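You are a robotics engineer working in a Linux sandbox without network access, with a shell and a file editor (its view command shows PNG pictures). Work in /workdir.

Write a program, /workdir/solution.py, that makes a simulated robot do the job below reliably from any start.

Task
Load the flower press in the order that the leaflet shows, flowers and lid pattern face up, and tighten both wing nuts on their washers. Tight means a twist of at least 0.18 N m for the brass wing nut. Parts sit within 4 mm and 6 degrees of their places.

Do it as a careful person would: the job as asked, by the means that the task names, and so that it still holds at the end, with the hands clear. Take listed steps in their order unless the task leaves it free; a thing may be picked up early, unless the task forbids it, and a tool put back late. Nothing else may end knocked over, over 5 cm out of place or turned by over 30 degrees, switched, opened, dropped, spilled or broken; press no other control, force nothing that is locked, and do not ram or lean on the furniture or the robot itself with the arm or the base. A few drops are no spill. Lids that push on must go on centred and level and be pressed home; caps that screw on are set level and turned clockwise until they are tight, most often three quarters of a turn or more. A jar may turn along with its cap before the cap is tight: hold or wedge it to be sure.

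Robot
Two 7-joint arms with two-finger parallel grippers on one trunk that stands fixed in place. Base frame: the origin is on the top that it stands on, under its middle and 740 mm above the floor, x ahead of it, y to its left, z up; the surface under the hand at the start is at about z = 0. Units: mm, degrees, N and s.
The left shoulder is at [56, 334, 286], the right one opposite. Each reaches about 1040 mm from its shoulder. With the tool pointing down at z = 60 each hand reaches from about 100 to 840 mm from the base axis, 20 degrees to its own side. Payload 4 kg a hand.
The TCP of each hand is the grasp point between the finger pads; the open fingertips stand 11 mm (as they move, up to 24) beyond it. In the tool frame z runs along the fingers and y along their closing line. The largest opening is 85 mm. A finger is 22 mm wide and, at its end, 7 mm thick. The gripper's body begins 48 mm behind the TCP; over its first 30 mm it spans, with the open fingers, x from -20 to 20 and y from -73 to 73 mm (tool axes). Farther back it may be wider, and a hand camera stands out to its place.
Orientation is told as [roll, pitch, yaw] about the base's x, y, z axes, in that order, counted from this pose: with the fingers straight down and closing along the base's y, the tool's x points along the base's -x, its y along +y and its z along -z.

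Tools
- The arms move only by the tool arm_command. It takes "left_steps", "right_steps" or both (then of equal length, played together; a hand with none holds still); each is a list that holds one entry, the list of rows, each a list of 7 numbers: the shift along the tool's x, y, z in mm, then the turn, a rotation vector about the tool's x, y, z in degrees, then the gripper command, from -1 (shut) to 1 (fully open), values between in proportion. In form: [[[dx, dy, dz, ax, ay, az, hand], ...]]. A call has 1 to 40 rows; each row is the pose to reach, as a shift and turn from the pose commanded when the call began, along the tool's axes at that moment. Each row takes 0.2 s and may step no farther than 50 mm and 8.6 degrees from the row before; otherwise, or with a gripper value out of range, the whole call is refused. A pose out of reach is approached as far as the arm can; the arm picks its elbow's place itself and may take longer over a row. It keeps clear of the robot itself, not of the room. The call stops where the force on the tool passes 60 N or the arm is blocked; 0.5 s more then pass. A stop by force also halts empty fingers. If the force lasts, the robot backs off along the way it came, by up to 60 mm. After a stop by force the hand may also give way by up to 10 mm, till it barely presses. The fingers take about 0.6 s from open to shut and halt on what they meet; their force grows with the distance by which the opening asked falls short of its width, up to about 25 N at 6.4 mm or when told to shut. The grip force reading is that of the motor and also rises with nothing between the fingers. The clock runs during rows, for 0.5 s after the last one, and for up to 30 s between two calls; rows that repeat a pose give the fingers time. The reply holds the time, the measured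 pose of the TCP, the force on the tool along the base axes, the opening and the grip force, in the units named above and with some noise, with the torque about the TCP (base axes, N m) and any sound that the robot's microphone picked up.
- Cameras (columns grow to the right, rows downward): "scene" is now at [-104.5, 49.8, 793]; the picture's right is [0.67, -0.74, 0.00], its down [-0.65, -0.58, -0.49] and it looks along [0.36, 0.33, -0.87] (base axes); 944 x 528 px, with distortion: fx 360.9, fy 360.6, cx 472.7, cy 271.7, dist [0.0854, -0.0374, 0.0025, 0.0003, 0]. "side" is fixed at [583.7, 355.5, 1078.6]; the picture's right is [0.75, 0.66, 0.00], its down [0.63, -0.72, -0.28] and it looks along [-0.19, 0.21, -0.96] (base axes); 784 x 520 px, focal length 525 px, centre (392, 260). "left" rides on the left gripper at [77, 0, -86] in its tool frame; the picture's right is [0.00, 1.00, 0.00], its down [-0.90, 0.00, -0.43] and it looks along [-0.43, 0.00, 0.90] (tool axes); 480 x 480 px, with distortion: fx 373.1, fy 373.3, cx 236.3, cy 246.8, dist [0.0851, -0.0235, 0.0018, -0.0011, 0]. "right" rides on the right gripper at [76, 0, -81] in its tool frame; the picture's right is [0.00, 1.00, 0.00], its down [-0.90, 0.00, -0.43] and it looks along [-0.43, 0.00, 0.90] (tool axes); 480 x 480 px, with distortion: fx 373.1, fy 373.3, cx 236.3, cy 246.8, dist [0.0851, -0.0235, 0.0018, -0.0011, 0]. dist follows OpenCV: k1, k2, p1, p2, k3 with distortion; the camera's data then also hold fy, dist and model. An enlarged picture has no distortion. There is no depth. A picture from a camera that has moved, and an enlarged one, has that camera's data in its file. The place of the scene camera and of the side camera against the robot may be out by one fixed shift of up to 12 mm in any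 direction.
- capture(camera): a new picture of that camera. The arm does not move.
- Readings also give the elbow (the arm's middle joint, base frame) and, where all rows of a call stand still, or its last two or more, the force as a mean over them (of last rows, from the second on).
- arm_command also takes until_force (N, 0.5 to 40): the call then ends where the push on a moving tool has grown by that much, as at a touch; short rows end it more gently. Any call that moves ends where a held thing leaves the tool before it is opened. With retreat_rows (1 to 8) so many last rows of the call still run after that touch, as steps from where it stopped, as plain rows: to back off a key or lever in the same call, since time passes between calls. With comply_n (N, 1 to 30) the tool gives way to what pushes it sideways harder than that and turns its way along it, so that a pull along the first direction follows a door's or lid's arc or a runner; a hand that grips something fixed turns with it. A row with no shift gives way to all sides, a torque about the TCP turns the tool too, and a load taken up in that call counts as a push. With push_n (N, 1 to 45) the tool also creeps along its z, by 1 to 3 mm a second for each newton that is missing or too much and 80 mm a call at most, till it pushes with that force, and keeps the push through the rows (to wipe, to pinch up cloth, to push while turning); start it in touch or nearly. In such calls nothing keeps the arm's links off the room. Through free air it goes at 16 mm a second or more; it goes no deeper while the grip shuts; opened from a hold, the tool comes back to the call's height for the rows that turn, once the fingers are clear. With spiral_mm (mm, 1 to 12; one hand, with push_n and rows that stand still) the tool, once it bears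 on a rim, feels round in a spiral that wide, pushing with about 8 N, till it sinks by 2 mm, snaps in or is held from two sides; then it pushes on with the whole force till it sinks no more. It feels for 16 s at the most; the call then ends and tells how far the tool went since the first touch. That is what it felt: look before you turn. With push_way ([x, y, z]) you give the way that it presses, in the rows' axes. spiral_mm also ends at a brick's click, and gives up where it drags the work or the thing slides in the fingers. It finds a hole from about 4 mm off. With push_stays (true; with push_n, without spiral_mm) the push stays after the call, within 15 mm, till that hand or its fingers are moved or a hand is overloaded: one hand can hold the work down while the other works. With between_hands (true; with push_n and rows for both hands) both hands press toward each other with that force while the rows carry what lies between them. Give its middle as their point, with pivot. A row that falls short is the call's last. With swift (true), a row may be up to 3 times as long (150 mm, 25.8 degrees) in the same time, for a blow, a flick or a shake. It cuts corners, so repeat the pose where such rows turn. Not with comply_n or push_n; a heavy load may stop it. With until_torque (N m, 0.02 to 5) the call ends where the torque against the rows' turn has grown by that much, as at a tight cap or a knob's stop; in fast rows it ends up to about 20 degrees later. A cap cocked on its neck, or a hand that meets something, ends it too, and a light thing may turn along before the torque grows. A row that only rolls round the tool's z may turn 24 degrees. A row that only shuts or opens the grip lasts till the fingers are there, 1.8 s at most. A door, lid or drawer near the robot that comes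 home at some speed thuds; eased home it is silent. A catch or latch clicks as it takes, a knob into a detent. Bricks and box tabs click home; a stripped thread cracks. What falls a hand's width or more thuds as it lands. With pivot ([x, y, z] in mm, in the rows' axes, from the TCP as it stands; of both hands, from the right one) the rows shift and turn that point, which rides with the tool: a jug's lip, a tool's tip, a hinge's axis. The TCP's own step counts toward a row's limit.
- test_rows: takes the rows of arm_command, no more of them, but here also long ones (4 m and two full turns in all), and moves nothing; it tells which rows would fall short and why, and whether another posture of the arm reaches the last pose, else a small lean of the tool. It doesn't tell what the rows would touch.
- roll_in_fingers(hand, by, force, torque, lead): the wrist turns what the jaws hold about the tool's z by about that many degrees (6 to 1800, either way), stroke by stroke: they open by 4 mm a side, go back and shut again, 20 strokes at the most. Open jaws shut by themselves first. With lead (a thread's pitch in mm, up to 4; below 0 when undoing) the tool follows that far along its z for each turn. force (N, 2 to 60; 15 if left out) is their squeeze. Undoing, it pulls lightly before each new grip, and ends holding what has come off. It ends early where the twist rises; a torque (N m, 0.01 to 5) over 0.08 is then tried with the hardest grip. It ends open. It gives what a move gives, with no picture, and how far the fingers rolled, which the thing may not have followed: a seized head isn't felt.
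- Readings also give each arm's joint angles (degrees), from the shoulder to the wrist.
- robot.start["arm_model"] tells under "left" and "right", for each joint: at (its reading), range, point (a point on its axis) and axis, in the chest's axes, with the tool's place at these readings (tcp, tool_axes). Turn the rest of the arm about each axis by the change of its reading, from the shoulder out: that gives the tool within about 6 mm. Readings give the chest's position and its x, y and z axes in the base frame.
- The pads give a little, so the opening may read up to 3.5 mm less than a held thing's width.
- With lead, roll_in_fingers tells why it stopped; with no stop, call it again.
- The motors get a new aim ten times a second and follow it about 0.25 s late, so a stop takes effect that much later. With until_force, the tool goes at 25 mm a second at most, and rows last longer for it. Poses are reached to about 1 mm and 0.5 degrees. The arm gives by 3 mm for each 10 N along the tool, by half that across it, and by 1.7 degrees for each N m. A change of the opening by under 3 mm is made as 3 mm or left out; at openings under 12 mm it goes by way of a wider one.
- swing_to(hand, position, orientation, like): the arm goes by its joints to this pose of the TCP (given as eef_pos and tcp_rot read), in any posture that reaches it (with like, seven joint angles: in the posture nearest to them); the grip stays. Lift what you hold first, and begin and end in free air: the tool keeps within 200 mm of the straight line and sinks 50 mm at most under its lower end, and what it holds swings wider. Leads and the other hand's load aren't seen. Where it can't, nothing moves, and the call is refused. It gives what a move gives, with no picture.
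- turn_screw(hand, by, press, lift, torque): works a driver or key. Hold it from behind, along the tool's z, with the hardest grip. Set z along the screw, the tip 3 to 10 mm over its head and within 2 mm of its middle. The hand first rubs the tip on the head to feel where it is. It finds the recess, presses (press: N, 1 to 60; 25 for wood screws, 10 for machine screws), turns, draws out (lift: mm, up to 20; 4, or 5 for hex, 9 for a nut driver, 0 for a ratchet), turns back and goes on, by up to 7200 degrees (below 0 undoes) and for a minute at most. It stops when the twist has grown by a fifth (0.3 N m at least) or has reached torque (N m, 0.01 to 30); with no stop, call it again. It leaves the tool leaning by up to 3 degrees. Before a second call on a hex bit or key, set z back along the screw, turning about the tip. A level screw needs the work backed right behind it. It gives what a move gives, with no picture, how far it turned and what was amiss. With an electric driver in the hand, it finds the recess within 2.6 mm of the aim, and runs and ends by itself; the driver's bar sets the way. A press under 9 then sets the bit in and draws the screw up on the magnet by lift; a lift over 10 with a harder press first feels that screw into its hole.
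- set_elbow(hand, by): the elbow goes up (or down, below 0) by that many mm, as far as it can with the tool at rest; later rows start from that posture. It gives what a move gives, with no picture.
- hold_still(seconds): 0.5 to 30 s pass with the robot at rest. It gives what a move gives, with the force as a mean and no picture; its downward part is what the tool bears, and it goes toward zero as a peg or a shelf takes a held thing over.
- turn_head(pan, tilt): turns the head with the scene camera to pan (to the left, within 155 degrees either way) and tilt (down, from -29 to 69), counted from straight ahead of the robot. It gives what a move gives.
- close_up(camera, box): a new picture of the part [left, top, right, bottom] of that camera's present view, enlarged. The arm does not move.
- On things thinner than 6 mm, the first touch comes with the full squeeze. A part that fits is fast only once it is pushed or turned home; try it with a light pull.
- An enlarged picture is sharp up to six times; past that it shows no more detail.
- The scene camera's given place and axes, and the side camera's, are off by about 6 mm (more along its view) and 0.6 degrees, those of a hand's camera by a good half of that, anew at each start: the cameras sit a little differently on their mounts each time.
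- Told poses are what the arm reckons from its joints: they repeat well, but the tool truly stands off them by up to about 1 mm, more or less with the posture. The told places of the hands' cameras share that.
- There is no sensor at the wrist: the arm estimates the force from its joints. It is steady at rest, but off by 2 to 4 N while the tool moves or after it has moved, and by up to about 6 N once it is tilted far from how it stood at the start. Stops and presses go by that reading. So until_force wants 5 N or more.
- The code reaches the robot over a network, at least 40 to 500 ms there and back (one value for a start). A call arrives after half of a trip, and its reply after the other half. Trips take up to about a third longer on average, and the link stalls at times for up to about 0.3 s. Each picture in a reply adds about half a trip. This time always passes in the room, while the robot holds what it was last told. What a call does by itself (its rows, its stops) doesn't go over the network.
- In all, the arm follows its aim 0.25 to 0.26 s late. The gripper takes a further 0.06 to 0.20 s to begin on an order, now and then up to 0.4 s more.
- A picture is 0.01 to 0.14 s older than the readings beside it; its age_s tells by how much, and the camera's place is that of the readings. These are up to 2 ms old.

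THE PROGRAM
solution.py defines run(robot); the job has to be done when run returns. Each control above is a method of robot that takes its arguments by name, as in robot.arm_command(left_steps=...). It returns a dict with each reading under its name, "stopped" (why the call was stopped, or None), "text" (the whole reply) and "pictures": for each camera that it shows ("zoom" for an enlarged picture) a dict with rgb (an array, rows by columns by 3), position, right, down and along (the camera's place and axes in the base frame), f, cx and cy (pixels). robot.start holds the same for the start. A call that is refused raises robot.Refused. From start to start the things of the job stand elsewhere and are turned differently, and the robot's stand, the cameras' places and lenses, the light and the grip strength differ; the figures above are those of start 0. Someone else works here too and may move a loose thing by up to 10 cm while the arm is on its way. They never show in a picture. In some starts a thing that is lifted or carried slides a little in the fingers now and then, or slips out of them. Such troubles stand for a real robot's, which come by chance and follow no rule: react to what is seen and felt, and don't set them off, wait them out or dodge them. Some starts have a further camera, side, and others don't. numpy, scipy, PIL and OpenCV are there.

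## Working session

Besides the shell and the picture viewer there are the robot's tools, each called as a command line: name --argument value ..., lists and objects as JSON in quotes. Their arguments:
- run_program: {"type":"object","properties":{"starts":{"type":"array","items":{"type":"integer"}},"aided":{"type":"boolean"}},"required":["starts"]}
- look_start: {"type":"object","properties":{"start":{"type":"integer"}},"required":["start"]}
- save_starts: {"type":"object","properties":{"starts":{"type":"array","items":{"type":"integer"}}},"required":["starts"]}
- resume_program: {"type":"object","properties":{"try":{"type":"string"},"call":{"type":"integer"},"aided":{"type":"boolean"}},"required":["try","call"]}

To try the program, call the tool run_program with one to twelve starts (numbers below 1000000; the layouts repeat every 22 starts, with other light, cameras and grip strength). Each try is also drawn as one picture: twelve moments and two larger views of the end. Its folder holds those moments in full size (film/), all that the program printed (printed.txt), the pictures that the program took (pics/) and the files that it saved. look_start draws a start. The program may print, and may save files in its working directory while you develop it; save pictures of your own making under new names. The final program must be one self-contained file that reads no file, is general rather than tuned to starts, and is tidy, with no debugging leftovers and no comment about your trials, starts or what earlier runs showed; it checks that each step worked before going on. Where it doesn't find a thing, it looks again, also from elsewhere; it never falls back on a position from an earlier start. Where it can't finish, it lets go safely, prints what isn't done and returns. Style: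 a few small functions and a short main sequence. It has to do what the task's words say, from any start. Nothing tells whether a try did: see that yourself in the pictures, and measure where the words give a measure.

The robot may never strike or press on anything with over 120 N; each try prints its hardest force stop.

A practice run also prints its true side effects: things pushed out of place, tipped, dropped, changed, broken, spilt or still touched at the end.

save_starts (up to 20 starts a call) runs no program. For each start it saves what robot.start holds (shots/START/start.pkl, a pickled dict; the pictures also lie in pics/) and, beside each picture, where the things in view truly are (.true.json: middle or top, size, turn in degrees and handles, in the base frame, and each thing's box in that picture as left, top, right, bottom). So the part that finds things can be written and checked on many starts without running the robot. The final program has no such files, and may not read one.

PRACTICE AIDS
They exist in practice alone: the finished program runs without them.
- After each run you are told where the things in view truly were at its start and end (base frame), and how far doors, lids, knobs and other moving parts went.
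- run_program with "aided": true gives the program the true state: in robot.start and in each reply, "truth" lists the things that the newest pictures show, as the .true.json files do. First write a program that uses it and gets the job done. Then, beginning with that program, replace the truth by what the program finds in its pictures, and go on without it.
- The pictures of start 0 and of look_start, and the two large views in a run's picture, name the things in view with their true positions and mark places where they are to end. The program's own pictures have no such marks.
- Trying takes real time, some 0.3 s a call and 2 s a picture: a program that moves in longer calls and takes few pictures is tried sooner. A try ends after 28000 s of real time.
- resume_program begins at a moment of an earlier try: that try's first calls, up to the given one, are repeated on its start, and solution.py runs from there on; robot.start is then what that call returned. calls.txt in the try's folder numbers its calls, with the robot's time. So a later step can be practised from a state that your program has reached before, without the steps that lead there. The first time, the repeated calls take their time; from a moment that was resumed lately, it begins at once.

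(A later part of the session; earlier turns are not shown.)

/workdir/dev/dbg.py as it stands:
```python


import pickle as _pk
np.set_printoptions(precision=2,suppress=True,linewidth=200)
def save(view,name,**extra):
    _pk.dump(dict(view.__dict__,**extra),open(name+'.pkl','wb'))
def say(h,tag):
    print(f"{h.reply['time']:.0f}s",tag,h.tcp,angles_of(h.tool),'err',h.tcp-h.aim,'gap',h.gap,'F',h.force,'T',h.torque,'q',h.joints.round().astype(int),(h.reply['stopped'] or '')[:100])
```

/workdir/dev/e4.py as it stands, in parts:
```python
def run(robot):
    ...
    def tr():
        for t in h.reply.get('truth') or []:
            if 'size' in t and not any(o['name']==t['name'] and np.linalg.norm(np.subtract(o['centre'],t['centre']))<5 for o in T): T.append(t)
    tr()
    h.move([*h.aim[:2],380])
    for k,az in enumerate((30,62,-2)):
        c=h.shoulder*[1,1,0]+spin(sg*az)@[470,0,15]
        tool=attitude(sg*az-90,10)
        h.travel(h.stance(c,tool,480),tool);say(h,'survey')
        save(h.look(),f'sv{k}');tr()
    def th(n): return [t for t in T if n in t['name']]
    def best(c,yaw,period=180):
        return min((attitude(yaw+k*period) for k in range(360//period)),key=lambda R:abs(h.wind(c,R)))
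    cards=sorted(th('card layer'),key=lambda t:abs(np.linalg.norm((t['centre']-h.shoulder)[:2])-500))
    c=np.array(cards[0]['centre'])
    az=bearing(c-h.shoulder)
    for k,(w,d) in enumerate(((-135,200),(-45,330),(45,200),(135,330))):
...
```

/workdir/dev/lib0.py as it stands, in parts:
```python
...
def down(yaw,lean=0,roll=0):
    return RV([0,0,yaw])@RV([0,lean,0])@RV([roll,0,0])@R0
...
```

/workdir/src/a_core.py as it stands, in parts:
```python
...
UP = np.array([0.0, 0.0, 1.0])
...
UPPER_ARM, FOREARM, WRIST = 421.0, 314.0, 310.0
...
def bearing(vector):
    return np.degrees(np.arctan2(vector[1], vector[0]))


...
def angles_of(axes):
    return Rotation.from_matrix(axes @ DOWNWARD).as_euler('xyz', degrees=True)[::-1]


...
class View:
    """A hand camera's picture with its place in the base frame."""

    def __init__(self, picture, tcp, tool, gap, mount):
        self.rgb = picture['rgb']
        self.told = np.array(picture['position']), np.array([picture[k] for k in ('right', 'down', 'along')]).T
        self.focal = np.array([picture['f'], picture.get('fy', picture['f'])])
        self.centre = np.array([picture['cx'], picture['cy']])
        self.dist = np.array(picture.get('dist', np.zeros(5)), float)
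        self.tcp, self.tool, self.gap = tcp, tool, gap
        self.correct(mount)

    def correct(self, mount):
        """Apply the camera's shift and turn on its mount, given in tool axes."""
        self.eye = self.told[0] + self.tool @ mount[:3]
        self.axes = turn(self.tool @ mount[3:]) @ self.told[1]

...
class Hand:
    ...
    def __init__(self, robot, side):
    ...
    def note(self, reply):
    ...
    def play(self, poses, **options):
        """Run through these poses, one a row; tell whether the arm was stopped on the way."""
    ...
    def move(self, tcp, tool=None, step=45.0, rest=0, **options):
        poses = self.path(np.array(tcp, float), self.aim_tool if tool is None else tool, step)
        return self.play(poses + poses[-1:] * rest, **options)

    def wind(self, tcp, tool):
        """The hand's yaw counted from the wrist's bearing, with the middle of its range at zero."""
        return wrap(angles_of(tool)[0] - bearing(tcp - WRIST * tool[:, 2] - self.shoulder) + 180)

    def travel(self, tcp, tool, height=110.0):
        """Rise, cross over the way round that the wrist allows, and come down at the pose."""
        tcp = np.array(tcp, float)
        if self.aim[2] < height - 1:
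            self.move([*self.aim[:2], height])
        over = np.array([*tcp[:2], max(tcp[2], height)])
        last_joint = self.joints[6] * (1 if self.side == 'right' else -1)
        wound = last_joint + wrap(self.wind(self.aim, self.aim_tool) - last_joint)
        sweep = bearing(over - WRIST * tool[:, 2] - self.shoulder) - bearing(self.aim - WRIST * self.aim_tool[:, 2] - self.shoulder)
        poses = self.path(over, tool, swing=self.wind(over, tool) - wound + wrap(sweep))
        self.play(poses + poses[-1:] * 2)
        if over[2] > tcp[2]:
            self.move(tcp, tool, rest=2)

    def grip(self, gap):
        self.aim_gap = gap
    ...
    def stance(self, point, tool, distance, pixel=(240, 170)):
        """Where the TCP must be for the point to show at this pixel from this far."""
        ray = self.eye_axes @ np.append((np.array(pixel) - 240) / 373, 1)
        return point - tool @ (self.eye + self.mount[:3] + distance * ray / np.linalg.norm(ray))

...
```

run_program --starts '[0,3,38,81,9,4]' --aided true

```text
start 0: the program crashed; ended at 4 s after 3 calls; force stops 0; side effects: none; picture: runs/007_start0/film.png
truly, at the start (base frame, mm): flower press base middle [422.0, 599.0, 33.0], turned 111.0 degrees; corrugated card layer middle [643.0, 649.0, 14.0], turned -176.0 degrees; blue daisy blotter middle [179.0, 503.0, 14.0], turned 175.0 degrees; corrugated card layer middle [185.0, 586.0, 14.0], turned 175.0 degrees; cream fern blotter middle [648.0, 566.0, 14.0], turned -176.0 degrees; corrugated card layer middle [653.0, 483.0, 14.0], turned -176.0 degrees; pink viola blotter middle [192.0, 669.0, 14.0], turned 175.0 degrees; corrugated card layer middle [172.0, 421.0, 14.0], turned 175.0 degrees; wooden press lid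 middle [658.0, 400.0, 17.0], turned -176.0 degrees; steel washer middle [457.0, 402.0, 16.0], turned 170.0 degrees; steel washer middle [408.0, 411.0, 16.0], turned 170.0 degrees; brass wing nut middle [350.0, 379.0, 6.0], turned -67.0 degrees; brass wing nut middle [342.0, 650.0, 6.0], turned 93.0 degrees; flower press leaflet middle [451.0, 209.0, 133.0], turned 173.0 degrees; ribbed drying rack middle [182.0, 545.0, 6.0], turned 175.0 degrees; white tray middle [580.0, -35.0, 12.0], turned 0.0 degrees
truly, at the end (base frame, mm): flower press base middle [422.0, 599.0, 33.0], turned 111.0 degrees; corrugated card layer middle [643.0, 649.0, 14.0], turned -176.0 degrees; blue daisy blotter middle [179.0, 503.0, 14.0], turned 175.0 degrees; corrugated card layer middle [185.0, 586.0, 14.0], turned 175.0 degrees; cream fern blotter middle [648.0, 566.0, 14.0], turned -176.0 degrees; corrugated card layer middle [653.0, 483.0, 14.0], turned -176.0 degrees; pink viola blotter middle [192.0, 669.0, 14.0], turned 175.0 degrees; corrugated card layer middle [172.0, 421.0, 14.0], turned 175.0 degrees; wooden press lid middle [658.0, 400.0, 17.0], turned -176.0 degrees; steel washer middle [457.0, 402.0, 16.0], turned 170.0 degrees; steel washer middle [408.0, 411.0, 16.0], turned 170.0 degrees; brass wing nut middle [350.0, 379.0, 6.0], turned -67.0 degrees; brass wing nut middle [342.0, 650.0, 6.0], turned 93.0 degrees; flower press leaflet middle [451.0, 209.0, 133.0], turned 173.0 degrees; white tray middle [580.0, -35.0, 12.0], turned 0.0 degrees; pressing block middle [290.0, -200.0, 18.0], turned 20.0 degrees
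3s survey [473.  550.8 393.7] [-60.   10.    0.2] err [ 0.15 -0.11 -0.23] gap 85.3 F [0.6 0.3 1.1] T [-0.11 -0.06 -0.03] q [-19  22   5  64   8  95 -96] 
Traceback (most recent call last):
  File "solution.py", line 176, in run
    save(h.look(),f'sv{k}');tr()
         ~~~~~~^^
  File "solution.py", line 153, in look
    self.note(reply)
    ~~~~~~~~~^^^^^^^
  File "solution.py", line 91, in note
    self.tcp = np.array(reply[f'{self.side}_eef_pos'])
                        ~~~~~^^^^^^^^^^^^^^^^^^^^^^^^
KeyError: 'left_eef_pos'

start 3: the program crashed; ended at 5 s after 3 calls; force stops 0; side effects: none; picture: runs/007_start3/film.png
truly, at the start (base frame, mm): flower press base middle [432.0, 474.0, 33.0], turned -175.0 degrees; corrugated card layer middle [641.0, 669.0, 14.0], turned -175.0 degrees; blue daisy blotter middle [173.0, 494.0, 14.0], turned -179.0 degrees; corrugated card layer middle [171.0, 577.0, 14.0], turned -179.0 degrees; cream fern blotter middle [648.0, 586.0, 14.0], turned -175.0 degrees; corrugated card layer middle [655.0, 503.0, 14.0], turned -175.0 degrees; pink viola blotter middle [170.0, 660.0, 14.0], turned -179.0 degrees; corrugated card layer middle [175.0, 411.0, 14.0], turned -179.0 degrees; wooden press lid middle [662.0, 421.0, 17.0], turned -175.0 degrees; steel washer middle [445.0, 402.0, 16.0], turned -180.0 degrees; steel washer middle [395.0, 402.0, 16.0], turned -180.0 degrees; brass wing nut middle [339.0, 628.0, 6.0], turned 121.0 degrees; brass wing nut middle [406.0, 374.0, 8.0], turned -178.0 degrees; flower press leaflet middle [484.0, 226.0, 133.0], turned 175.0 degrees; pressing block middle [290.0, -200.0, 18.0], turned 20.0 degrees; white tray middle [580.0, -35.0, 12.0], turned 0.0 degrees
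truly, at the end (base frame, mm): flower press base middle [432.0, 474.0, 33.0], turned -175.0 degrees; corrugated card layer middle [641.0, 669.0, 14.0], turned -175.0 degrees; blue daisy blotter middle [173.0, 494.0, 14.0], turned -179.0 degrees; corrugated card layer middle [171.0, 577.0, 14.0], turned -179.0 degrees; cream fern blotter middle [648.0, 586.0, 14.0], turned -175.0 degrees; corrugated card layer middle [655.0, 503.0, 14.0], turned -175.0 degrees; pink viola blotter middle [170.0, 660.0, 14.0], turned -179.0 degrees; corrugated card layer middle [175.0, 411.0, 14.0], turned -179.0 degrees; wooden press lid middle [662.0, 421.0, 17.0], turned -175.0 degrees; steel washer middle [445.0, 402.0, 16.0], turned -180.0 degrees; steel washer middle [395.0, 402.0, 16.0], turned -180.0 degrees; brass wing nut middle [339.0, 628.0, 6.0], turned 121.0 degrees; brass wing nut middle [406.0, 374.0, 8.0], turned -178.0 degrees; flower press leaflet middle [484.0, 226.0, 133.0], turned 175.0 degrees; pressing block middle [290.0, -200.0, 18.0], turned 20.0 degrees; white tray middle [580.0, -35.0, 12.0], turned 0.0 degrees
4s survey [472.1 549.5 393.6] [-60.   10.2   0.1] err [ 0.73 -0.11 -0.73] gap 85.2 F [ 0.1 -0.2 -1.4] T [0.16 0.07 0.15] q [-23  22  -2  64  11  96 -98] 
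Traceback (most recent call last):
  File "solution.py", line 176, in run
    save(h.look(),f'sv{k}');tr()
         ~~~~~~^^
  File "solution.py", line 153, in look
    self.note(reply)
    ~~~~~~~~~^^^^^^^
  File "solution.py", line 91, in note
    self.tcp = np.array(reply[f'{self.side}_eef_pos'])
                        ~~~~~^^^^^^^^^^^^^^^^^^^^^^^^
KeyError: 'left_eef_pos'

start 38: the program crashed; ended at 6 s after 3 calls; force stops 0; side effects: none; picture: runs/007_start38/film.png
truly, at the start (base frame, mm): flower press base middle [569.0, -561.0, 33.0], turned 79.0 degrees; corrugated card layer middle [711.0, -767.0, 14.0], turned 91.0 degrees; blue daisy blotter middle [538.0, -336.0, 14.0], turned 81.0 degrees; corrugated card layer middle [620.0, -350.0, 14.0], turned 81.0 degrees; cream fern blotter middle [628.0, -769.0, 14.0], turned 91.0 degrees; corrugated card layer middle [545.0, -772.0, 14.0], turned 91.0 degrees; pink viola blotter middle [702.0, -363.0, 14.0], turned 81.0 degrees; corrugated card layer middle [456.0, -323.0, 14.0], turned 81.0 degrees; wooden press lid middle [462.0, -774.0, 17.0], turned 91.0 degrees; steel washer middle [441.0, -573.0, 16.0], turned 88.0 degrees; steel washer middle [443.0, -523.0, 16.0], turned 88.0 degrees; brass wing nut middle [670.0, -513.0, 6.0], turned 55.0 degrees; brass wing nut middle [498.0, -651.0, 6.0], turned 90.0 degrees; pink mailer left lid wing middle [452.0, -26.0, 2.0], turned to 0.0 degrees (shut 90.0, open 0.0); ribbed drying rack middle [579.0, -343.0, 6.0], turned 81.0 degrees; pink mailer left back ear middle [536.0, -33.0, 2.0], turned to 0.0 degrees (shut 90.0, open 0.0)
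truly, at the end (base frame, mm): flower press base middle [569.0, -561.0, 33.0], turned 79.0 degrees; corrugated card layer middle [711.0, -767.0, 14.0], turned 91.0 degrees; blue daisy blotter middle [538.0, -336.0, 14.0], turned 81.0 degrees; corrugated card layer middle [620.0, -350.0, 14.0], turned 81.0 degrees; cream fern blotter middle [628.0, -769.0, 14.0], turned 91.0 degrees; corrugated card layer middle [545.0, -772.0, 14.0], turned 91.0 degrees; pink viola blotter middle [702.0, -363.0, 14.0], turned 81.0 degrees; corrugated card layer middle [456.0, -323.0, 14.0], turned 81.0 degrees; wooden press lid middle [462.0, -774.0, 17.0], turned 91.0 degrees; steel washer middle [441.0, -573.0, 16.0], turned 88.0 degrees; steel washer middle [443.0, -523.0, 16.0], turned 88.0 degrees; brass wing nut middle [670.0, -513.0, 6.0], turned 55.0 degrees; brass wing nut middle [498.0, -651.0, 6.0], turned 90.0 degrees; pink mailer left lid wing middle [452.0, -26.0, 2.0], turned to 0.0 degrees (shut 90.0, open 0.0); pink mailer left back ear middle [536.0, -33.0, 2.0], turned to 0.0 degrees (shut 90.0, open 0.0); wax melt box middle [480.0, -165.0, 9.0], turned 174.0 degrees
truly, parts that move: pink mailer left lid wing turns from 90 (shut) to 0 (open) degrees: 0 at the start, 0 to 0 on the way, 0 at the end; pink mailer left back ear turns from 90 (shut) to 0 (open) degrees: 0 at the start, 0 to 0 on the way, 0 at the end
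6s survey [ 453.4 -586.8  394.6] [-120.    10.     0.2] err [-0.09 -0.26  0.2 ] gap 85.0 F [-0.1 -3.6 -1.1] T [ 0.48 -0.14  0.18] q [-67  30 -54  62  14  96  80] 
Traceback (most recent call last):
  File "solution.py", line 176, in run
    save(h.look(),f'sv{k}');tr()
         ~~~~~~^^
  File "solution.py", line 153, in look
    self.note(reply)
    ~~~~~~~~~^^^^^^^
  File "solution.py", line 91, in note
    self.tcp = np.array(reply[f'{self.side}_eef_pos'])
                        ~~~~~^^^^^^^^^^^^^^^^^^^^^^^^
KeyError: 'right_eef_pos'

start 81: the program crashed; ended at 6 s after 3 calls; force stops 0; side effects: none; picture: runs/007_start81/film.png
truly, at the start (base frame, mm): flower press base middle [610.0, -615.0, 33.0], turned -3.0 degrees; corrugated card layer middle [708.0, -764.0, 14.0], turned 97.0 degrees; blue daisy blotter middle [538.0, -328.0, 14.0], turned 91.0 degrees; corrugated card layer middle [621.0, -327.0, 14.0], turned 91.0 degrees; cream fern blotter middle [626.0, -774.0, 14.0], turned 97.0 degrees; corrugated card layer middle [543.0, -783.0, 14.0], turned 97.0 degrees; pink viola blotter middle [704.0, -326.0, 14.0], turned 91.0 degrees; corrugated card layer middle [455.0, -329.0, 14.0], turned 91.0 degrees; wooden press lid middle [461.0, -793.0, 17.0], turned 97.0 degrees; steel washer middle [426.0, -588.0, 16.0], turned 69.0 degrees; steel washer middle [443.0, -541.0, 16.0], turned 69.0 degrees; brass wing nut middle [677.0, -532.0, 6.0], turned -134.0 degrees; brass wing nut middle [574.0, -520.0, 6.0], turned -143.0 degrees; mailer leaflet middle [219.0, 70.0, 133.0], turned 90.0 degrees; pink mailer left lid wing middle [452.0, -26.0, 2.0], turned to 0.0 degrees (shut 90.0, open 0.0); pink mailer tuck flap middle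 [372.0, 80.0, 2.0], turned to -0.0 degrees (shut 90.0, open 0.0)
truly, at the end (base frame, mm): flower press base middle [610.0, -615.0, 33.0], turned -3.0 degrees; corrugated card layer middle [708.0, -764.0, 14.0], turned 97.0 degrees; blue daisy blotter middle [538.0, -328.0, 14.0], turned 91.0 degrees; corrugated card layer middle [621.0, -327.0, 14.0], turned 91.0 degrees; cream fern blotter middle [626.0, -774.0, 14.0], turned 97.0 degrees; corrugated card layer middle [543.0, -783.0, 14.0], turned 97.0 degrees; pink viola blotter middle [704.0, -326.0, 14.0], turned 91.0 degrees; corrugated card layer middle [455.0, -329.0, 14.0], turned 91.0 degrees; wooden press lid middle [461.0, -793.0, 17.0], turned 97.0 degrees; steel washer middle [426.0, -588.0, 16.0], turned 69.0 degrees; steel washer middle [443.0, -541.0, 16.0], turned 69.0 degrees; brass wing nut middle [677.0, -532.0, 6.0], turned -134.0 degrees; brass wing nut middle [574.0, -520.0, 6.0], turned -143.0 degrees; mailer leaflet middle [219.0, 70.0, 133.0], turned 90.0 degrees; pink mailer left lid wing middle [452.0, -26.0, 2.0], turned to 0.0 degrees (shut 90.0, open 0.0); pink mailer tuck flap middle [372.0, 80.0, 2.0], turned to -0.0 degrees (shut 90.0, open 0.0)
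truly, parts that move: pink mailer left lid wing turns from 90 (shut) to 0 (open) degrees: 0 at the start, 0 to 0 on the way, 0 at the end; pink mailer tuck flap turns from 90 (shut) to 0 (open) degrees: -0 at the start, -0 to -0 on the way, -0 at the end
6s survey [ 460.4 -578.9  394.7] [-120.2   10.    -0.1] err [-0.39  0.03  0.24] gap 85.3 F [-0.4  0.9  0.6] T [ 0.09 -0.29  0.02] q [107 -32 116  64  19  97  77] 
Traceback (most recent call last):
  File "solution.py", line 176, in run
    save(h.look(),f'sv{k}');tr()
         ~~~~~~^^
  File "solution.py", line 153, in look
    self.note(reply)
    ~~~~~~~~~^^^^^^^
  File "solution.py", line 91, in note
    self.tcp = np.array(reply[f'{self.side}_eef_pos'])
                        ~~~~~^^^^^^^^^^^^^^^^^^^^^^^^
KeyError: 'right_eef_pos'

start 9: the program crashed; ended at 9 s after 3 calls; force stops 0; side effects: none; picture: runs/007_start9/film.png
truly, at the start (base frame, mm): flower press base middle [585.0, -569.0, 33.0], turned 52.0 degrees; corrugated card layer middle [709.0, -804.0, 14.0], turned 92.0 degrees; blue daisy blotter middle [536.0, -344.0, 14.0], turned 89.0 degrees; corrugated card layer middle [619.0, -345.0, 14.0], turned 89.0 degrees; cream fern blotter middle [626.0, -807.0, 14.0], turned 92.0 degrees; corrugated card layer middle [543.0, -810.0, 14.0], turned 92.0 degrees; pink viola blotter middle [702.0, -346.0, 14.0], turned 89.0 degrees; corrugated card layer middle [453.0, -342.0, 14.0], turned 89.0 degrees; wooden press lid middle [460.0, -813.0, 17.0], turned 92.0 degrees; steel washer middle [452.0, -597.0, 16.0], turned 95.0 degrees; steel washer middle [447.0, -547.0, 16.0], turned 95.0 degrees; brass wing nut middle [456.0, -644.0, 17.0], turned 95.0 degrees; brass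 wing nut middle [762.0, -382.0, 6.0], turned 18.0 degrees; pink mailer left lid wing middle [452.0, -26.0, 2.0], turned to 0.0 degrees (shut 90.0, open 0.0); pink mailer left back ear middle [536.0, -33.0, 2.0], turned to 0.0 degrees (shut 90.0, open 0.0); pink mailer lid middle [452.0, 80.0, 2.0], turned to -0.0 degrees (shut 90.0, open 0.0)
truly, at the end (base frame, mm): flower press base middle [585.0, -569.0, 33.0], turned 52.0 degrees; corrugated card layer middle [709.0, -804.0, 14.0], turned 92.0 degrees; blue daisy blotter middle [536.0, -344.0, 14.0], turned 89.0 degrees; corrugated card layer middle [619.0, -345.0, 14.0], turned 89.0 degrees; cream fern blotter middle [626.0, -807.0, 14.0], turned 92.0 degrees; corrugated card layer middle [543.0, -810.0, 14.0], turned 92.0 degrees; pink viola blotter middle [702.0, -346.0, 14.0], turned 89.0 degrees; corrugated card layer middle [453.0, -342.0, 14.0], turned 89.0 degrees; wooden press lid middle [460.0, -813.0, 17.0], turned 92.0 degrees; steel washer middle [452.0, -597.0, 16.0], turned 95.0 degrees; steel washer middle [447.0, -547.0, 16.0], turned 95.0 degrees; brass wing nut middle [456.0, -644.0, 17.0], turned 95.0 degrees; brass wing nut middle [762.0, -382.0, 6.0], turned 18.0 degrees; pink mailer left lid wing middle [452.0, -26.0, 2.0], turned to 0.0 degrees (shut 90.0, open 0.0); pink mailer left back ear middle [536.0, -33.0, 2.0], turned to 0.0 degrees (shut 90.0, open 0.0); pink mailer lid middle [452.0, 80.0, 2.0], turned to -0.0 degrees (shut 90.0, open 0.0)
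truly, parts that move: pink mailer left lid wing turns from 90 (shut) to 0 (open) degrees: 0 at the start, 0 to 0 on the way, 0 at the end; pink mailer left back ear turns from 90 (shut) to 0 (open) degrees: 0 at the start, 0 to 0 on the way, 0 at the end; pink mailer lid turns from 90 (shut) to 0 (open) degrees: -0 at the start, -0 to -0 on the way, -0 at the end
9s survey [ 452.6 -585.7  394.4] [-120.    10.1    0. ] err [-0.07  0.19 -0.18] gap 85.3 F [-2.2  0.  -1.5] T [ 0.1  -0.35 -0.2 ] q [-56  25 -30  62   2  96  89] 
Traceback (most recent call last):
  File "solution.py", line 176, in run
    save(h.look(),f'sv{k}');tr()
         ~~~~~~^^
  File "solution.py", line 153, in look
    self.note(reply)
    ~~~~~~~~~^^^^^^^
  File "solution.py", line 91, in note
    self.tcp = np.array(reply[f'{self.side}_eef_pos'])
                        ~~~~~^^^^^^^^^^^^^^^^^^^^^^^^
KeyError: 'right_eef_pos'

start 4: the program crashed; ended at 4 s after 3 calls; force stops 0; side effects: none; picture: runs/007_start4/film.png
truly, at the start (base frame, mm): flower press base middle [413.0, 488.0, 33.0], turned 177.0 degrees; corrugated card layer middle [611.0, 670.0, 14.0], turned -175.0 degrees; blue daisy blotter middle [195.0, 494.0, 14.0], turned -180.0 degrees; corrugated card layer middle [195.0, 577.0, 14.0], turned -180.0 degrees; cream fern blotter middle [619.0, 588.0, 14.0], turned -175.0 degrees; corrugated card layer middle [626.0, 505.0, 14.0], turned -175.0 degrees; pink viola blotter middle [194.0, 660.0, 14.0], turned -180.0 degrees; corrugated card layer middle [195.0, 411.0, 14.0], turned -180.0 degrees; wooden press lid middle [634.0, 422.0, 17.0], turned -175.0 degrees; steel washer middle [443.0, 415.0, 16.0], turned 179.0 degrees; steel washer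 middle [393.0, 416.0, 16.0], turned 179.0 degrees; brass wing nut middle [383.0, 628.0, 6.0], turned -39.0 degrees; brass wing nut middle [449.0, 575.0, 6.0], turned 103.0 degrees; ribbed drying rack middle [623.0, 546.0, 6.0], turned -175.0 degrees; flower press leaflet middle [367.0, 256.0, 133.0], turned -180.0 degrees; hardware block middle [418.0, 415.0, 8.0], turned 179.0 degrees
truly, at the end (base frame, mm): flower press base middle [413.0, 488.0, 33.0], turned 177.0 degrees; corrugated card layer middle [611.0, 670.0, 14.0], turned -175.0 degrees; blue daisy blotter middle [195.0, 494.0, 14.0], turned -180.0 degrees; corrugated card layer middle [195.0, 577.0, 14.0], turned -180.0 degrees; cream fern blotter middle [619.0, 588.0, 14.0], turned -175.0 degrees; corrugated card layer middle [626.0, 505.0, 14.0], turned -175.0 degrees; pink viola blotter middle [194.0, 660.0, 14.0], turned -180.0 degrees; corrugated card layer middle [195.0, 411.0, 14.0], turned -180.0 degrees; wooden press lid middle [634.0, 422.0, 17.0], turned -175.0 degrees; steel washer middle [443.0, 415.0, 16.0], turned 179.0 degrees; steel washer middle [393.0, 416.0, 16.0], turned 179.0 degrees; brass wing nut middle [383.0, 628.0, 6.0], turned -39.0 degrees; brass wing nut middle [449.0, 575.0, 6.0], turned 103.0 degrees; flower press leaflet middle [367.0, 256.0, 133.0], turned -180.0 degrees; white tray middle [580.0, -35.0, 12.0], turned 0.0 degrees; pressing block middle [290.0, -200.0, 18.0], turned 20.0 degrees
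4s survey [475.8 554.4 394.2] [-59.8  10.   -0.3] err [ 0.41 -0.01  0.05] gap 85.3 F [ 0.   0.3 -1.7] T [-0.03  0.02 -0.07] q [-13  23  16  62   4  96 -92] 
Traceback (most recent call last):
  File "solution.py", line 176, in run
    save(h.look(),f'sv{k}');tr()
         ~~~~~~^^
  File "solution.py", line 153, in look
    self.note(reply)
    ~~~~~~~~~^^^^^^^
  File "solution.py", line 91, in note
    self.tcp = np.array(reply[f'{self.side}_eef_pos'])
                        ~~~~~^^^^^^^^^^^^^^^^^^^^^^^^
KeyError: 'left_eef_pos'
```

```bash
cd /workdir; ls -d runs/*; cat runs/*_start81/printed.txt | cut -c1-220
```

```text
runs/004_start0
runs/005_start0
runs/006_start0
runs/007_start0
runs/007_start3
runs/007_start38
runs/007_start4
runs/007_start81
runs/007_start9
6s survey [ 460.4 -578.9  394.7] [-120.2   10.    -0.1] err [-0.39  0.03  0.24] gap 85.3 F [-0.4  0.9  0.6] T [ 0.09 -0.29  0.02] q [107 -32 116  64  19  97  77] 
Traceback (most recent call last):
  File "solution.py", line 176, in run
    save(h.look(),f'sv{k}');tr()
         ~~~~~~^^
  File "solution.py", line 153, in look
    self.note(reply)
    ~~~~~~~~~^^^^^^^
  File "solution.py", line 91, in note
    self.tcp = np.array(reply[f'{self.side}_eef_pos'])
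                        ~~~~~^^^^^^^^^^^^^^^^^^^^^^^^
KeyError: 'right_eef_pos'
```

```bash
cd /workdir; python3 - <<'E'
s=open('src/a_core.py').read()
s=s.replace("""        self.note(reply)
        return View(reply['pictures']['zoom' if box else self.side], self.tcp, self.tool, self.gap, self.mount)
""","""        self.truth = reply.get('truth')
        return View(reply['pictures']['zoom' if box else self.side], self)
""")
s=s.replace("def __init__(self, picture, tcp, tool, gap, mount):","def __init__(self, picture, hand):")
s=s.replace("""        self.tcp, self.tool, self.gap = tcp, tool, gap
        self.correct(mount)""","""        self.tool = Rotation.from_matrix(self.told[1] @ hand.eye_axes.T).as_matrix()
        self.tcp, self.gap = self.told[0] - self.tool @ hand.eye, hand.gap
        self.correct(hand.mount)""")
open('src/a_core.py','w').write(s)
s=open('dev/e4.py').read()
s=s.replace("h.reply.get('truth') or []","getattr(h,'truth',robot.start['truth'])")
open('dev/e4.py','w').write(s)
E
cat src/a_core.py dev/dbg.py dev/e4.py > solution.py
```

```text
(no output)
```

run_program --starts '[81]' --aided true

```text
start 81: the program ran to its end; ended at 63 s after 37 calls; force stops 0; side effects: none; picture: runs/008_start81/film.png
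truly, at the start (base frame, mm): flower press base middle [610.0, -615.0, 33.0], turned -3.0 degrees; corrugated card layer middle [708.0, -764.0, 14.0], turned 97.0 degrees; blue daisy blotter middle [538.0, -328.0, 14.0], turned 91.0 degrees; corrugated card layer middle [621.0, -327.0, 14.0], turned 91.0 degrees; cream fern blotter middle [626.0, -774.0, 14.0], turned 97.0 degrees; corrugated card layer middle [543.0, -783.0, 14.0], turned 97.0 degrees; pink viola blotter middle [704.0, -326.0, 14.0], turned 91.0 degrees; corrugated card layer middle [455.0, -329.0, 14.0], turned 91.0 degrees; wooden press lid middle [461.0, -793.0, 17.0], turned 97.0 degrees; steel washer middle [426.0, -588.0, 16.0], turned 69.0 degrees; steel washer middle [443.0, -541.0, 16.0], turned 69.0 degrees; brass wing nut middle [677.0, -532.0, 6.0], turned -134.0 degrees; brass wing nut middle [574.0, -520.0, 6.0], turned -143.0 degrees; mailer leaflet middle [219.0, 70.0, 133.0], turned 90.0 degrees; pink mailer left lid wing middle [452.0, -26.0, 2.0], turned to 0.0 degrees (shut 90.0, open 0.0); pink mailer tuck flap middle [372.0, 80.0, 2.0], turned to -0.0 degrees (shut 90.0, open 0.0)
truly, at the end (base frame, mm): flower press base middle [610.0, -615.0, 33.0], turned -3.0 degrees; corrugated card layer middle [708.0, -764.0, 14.0], turned 97.0 degrees; blue daisy blotter middle [538.0, -328.0, 14.0], turned 91.0 degrees; corrugated card layer middle [621.0, -327.0, 14.0], turned 91.0 degrees; cream fern blotter middle [626.0, -774.0, 14.0], turned 97.0 degrees; corrugated card layer middle [543.0, -783.0, 14.0], turned 97.0 degrees; pink viola blotter middle [704.0, -326.0, 14.0], turned 91.0 degrees; corrugated card layer middle [455.0, -329.0, 14.0], turned 91.0 degrees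; wooden press lid middle [461.0, -793.0, 17.0], turned 97.0 degrees; steel washer middle [426.0, -588.0, 16.0], turned 69.0 degrees; steel washer middle [443.0, -541.0, 16.0], turned 69.0 degrees; brass wing nut middle [677.0, -532.0, 6.0], turned -134.0 degrees; brass wing nut middle [574.0, -520.0, 6.0], turned -143.0 degrees; flower press leaflet middle [247.0, -546.0, 133.0], turned 91.0 degrees; hardware block middle [435.0, -564.0, 8.0], turned 69.0 degrees; mailer leaflet middle [219.0, 70.0, 133.0], turned 90.0 degrees
truly, parts that move: pink mailer left lid wing turns from 90 (shut) to 0 (open) degrees: 0 at the start, 0 to 0 on the way, 0 at the end; pink mailer tuck flap turns from 90 (shut) to 0 (open) degrees: -0 at the start, -0 to -0 on the way, -0 at the end; pink mailer left inner wall turns from 90 (shut) to 0 (open) degrees: 0 at the start, 0 to 0 on the way, 0 at the end
6s survey [ 460.1 -579.3  394.4] [-120.1    9.9    0. ] err [-0.69 -0.37 -0.06] gap 85.3 F [-0.6  0.7  0.6] T [ 0.12 -0.34  0.03] q [107 -32 117  64  19  97  77] 
9s survey [ 266.1 -750.4  394.3] [-151.9   10.1   -0.1] err [-0.64  0.39 -0.16] gap 85.3 F [-1.8  1.9  0.2] T [-0.24 -0.36 -0.02] q [ 77 -29 123  65  14  96  80] 
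12s survey [ 534.5 -329.8  394. ] [-88.   10.1   0. ] err [ 0.22  0.56 -0.46] gap 85.3 F [-1.4  0.5  0.8] T [ 0.15 -0.49  0.08] q [138 -34 113  64  21  98  75] 
21s cal [ 639.2 -308.5  120.5] [45.  -0.1  0.1] err [-0.22  0.34 -0.08] gap 85.3 F [-1.2  0.2  1.3] T [ 0.04 -0.24  0.04] q [ 163  -50  147   73   27   65 -154] 
26s cal [ 626.3 -332.6  246.1] [135.1   0.   -0.2] err [-0.12 -0.45 -0.13] gap 85.3 F [-0.1  1.6 -0.3] T [-0.11  0.06 -0.06] q [153 -47 123  65  38  85 -67] 
31s cal [ 601.8 -345.1  120.8] [-135.1   -0.1    0.2] err [-0.78  0.06  0.22] gap 85.3 F [-1.8  1.2  1.1] T [-0.01 -0.38  0.05] q [143 -61 108  83  59  78   7] 
36s cal [ 615.7 -321.9  246.1] [-45.1   0.1   0.1] err [ 0.12 -0.05 -0.13] gap 85.3 F [-0.5  0.7 -0.3] T [ 0.11 -0.17  0.02] q [148 -62  89  68  63 101  96] 
50s small [ 736.5 -520.1  108.9] [11.2  0.   0. ] err [-0.26  0.29  0.33] gap 85.3 F [-0.5  0.9  1.3] T [-0.04 -0.24  0.06] q [ 154  -71  138   28   39   87 -162] 
57s small [ 559.1 -461.2  109.2] [103.9  -0.1  -0.2] err [-0.17 -0.27  0.63] gap 85.3 F [-0.3  0.9  0.8] T [-0.12 -0.2   0.03] q [130 -55 118  90  51  67 -99] 
62s small [ 366.7 -602.3  118.6] [-166.5    0.1    0.1] err [-0.06 -0.29  0.03] gap 85.3 F [-1.8  1.2  0.1] T [-0.09 -0.34 -0.07] q [ 90 -61  94 111  64  77  -4]
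```

```bash
cd /workdir; python3 - <<'E'
s=open('src/a_core.py').read()
s=s.replace("""        self.play(poses + poses[-1:] * 2)
        if over""","""        self.play(poses + poses[-1:] * 2)
        sag = self.elbow(over, tool)[2] - self.reply[f'{self.side}_elbow'][2]
        if sag > 25:
            self.note(self.robot.set_elbow(hand=self.side, by=float(sag)))
        if over""")
s=s.replace("""    def travel(self""",'''    def elbow(self, tcp, tool):
        """The highest place that the elbow can take with the tool at this pose."""
        line = tcp - WRIST * tool[:, 2] - self.shoulder
        span = np.linalg.norm(line)
        along = np.clip((UPPER_ARM ** 2 + span ** 2 - FOREARM ** 2) / (2 * span), -UPPER_ARM, UPPER_ARM)
        above = UP - line * line[2] / span ** 2
        return self.shoulder + line / span * along + above / np.linalg.norm(above) * np.sqrt(UPPER_ARM ** 2 - along ** 2)

    def unfold(self, tcp, tool):
        """Go to a high pose in the plain posture: shoulder forward, elbow up, wrist bent down."""
        if self.joints[1] > 0 and self.joints[5] > 0:
            return self.travel(tcp, tool, tcp[2])
        self.move([*self.aim[:2], tcp[2]])
        sign = 1 if self.side == 'right' else -1
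        like = [sign * bearing(tcp - self.shoulder), 25, 0, 65, 0, 90, sign * self.wind(tcp, tool)]
        try:
            self.note(self.robot.swing_to(hand=self.side, position=list(map(float, tcp)), like=list(map(float, like)),
                                          orientation=list(map(float, angles_of(tool)[::-1]))))
            self.aim, self.aim_tool = self.tcp, self.tool
        except self.robot.Refused as e:
            print(e)
        return self.travel(tcp, tool, tcp[2])

    def travel(self''')
open('src/a_core.py','w').write(s)
s=open('dev/e4.py').read()
s=s.replace("h.travel(h.stance(c,tool,480),tool);","h.unfold(h.stance(c,tool,480),tool);")
open('dev/e4.py','w').write(s)
s=open('dev/dbg.py').read()
s=s.replace("h.joints.round().astype(int),","h.joints.round().astype(int),'el',round(h.reply[h.side+'_elbow'][2]),")
s=s.replace("def say(h,tag):\n    print(","LOG=open('log.txt','w')\ndef log(*a):\n    print(*a,file=LOG,flush=True)\ndef say(h,tag):\n    log(")
open('dev/dbg.py','w').write(s)
s=open('src/a_core.py').read().replace("print(e)","log(e)");open('src/a_core.py','w').write(s)
E
cat src/a_core.py dev/dbg.py dev/e4.py > solution.py
```

```text
(no output)
```

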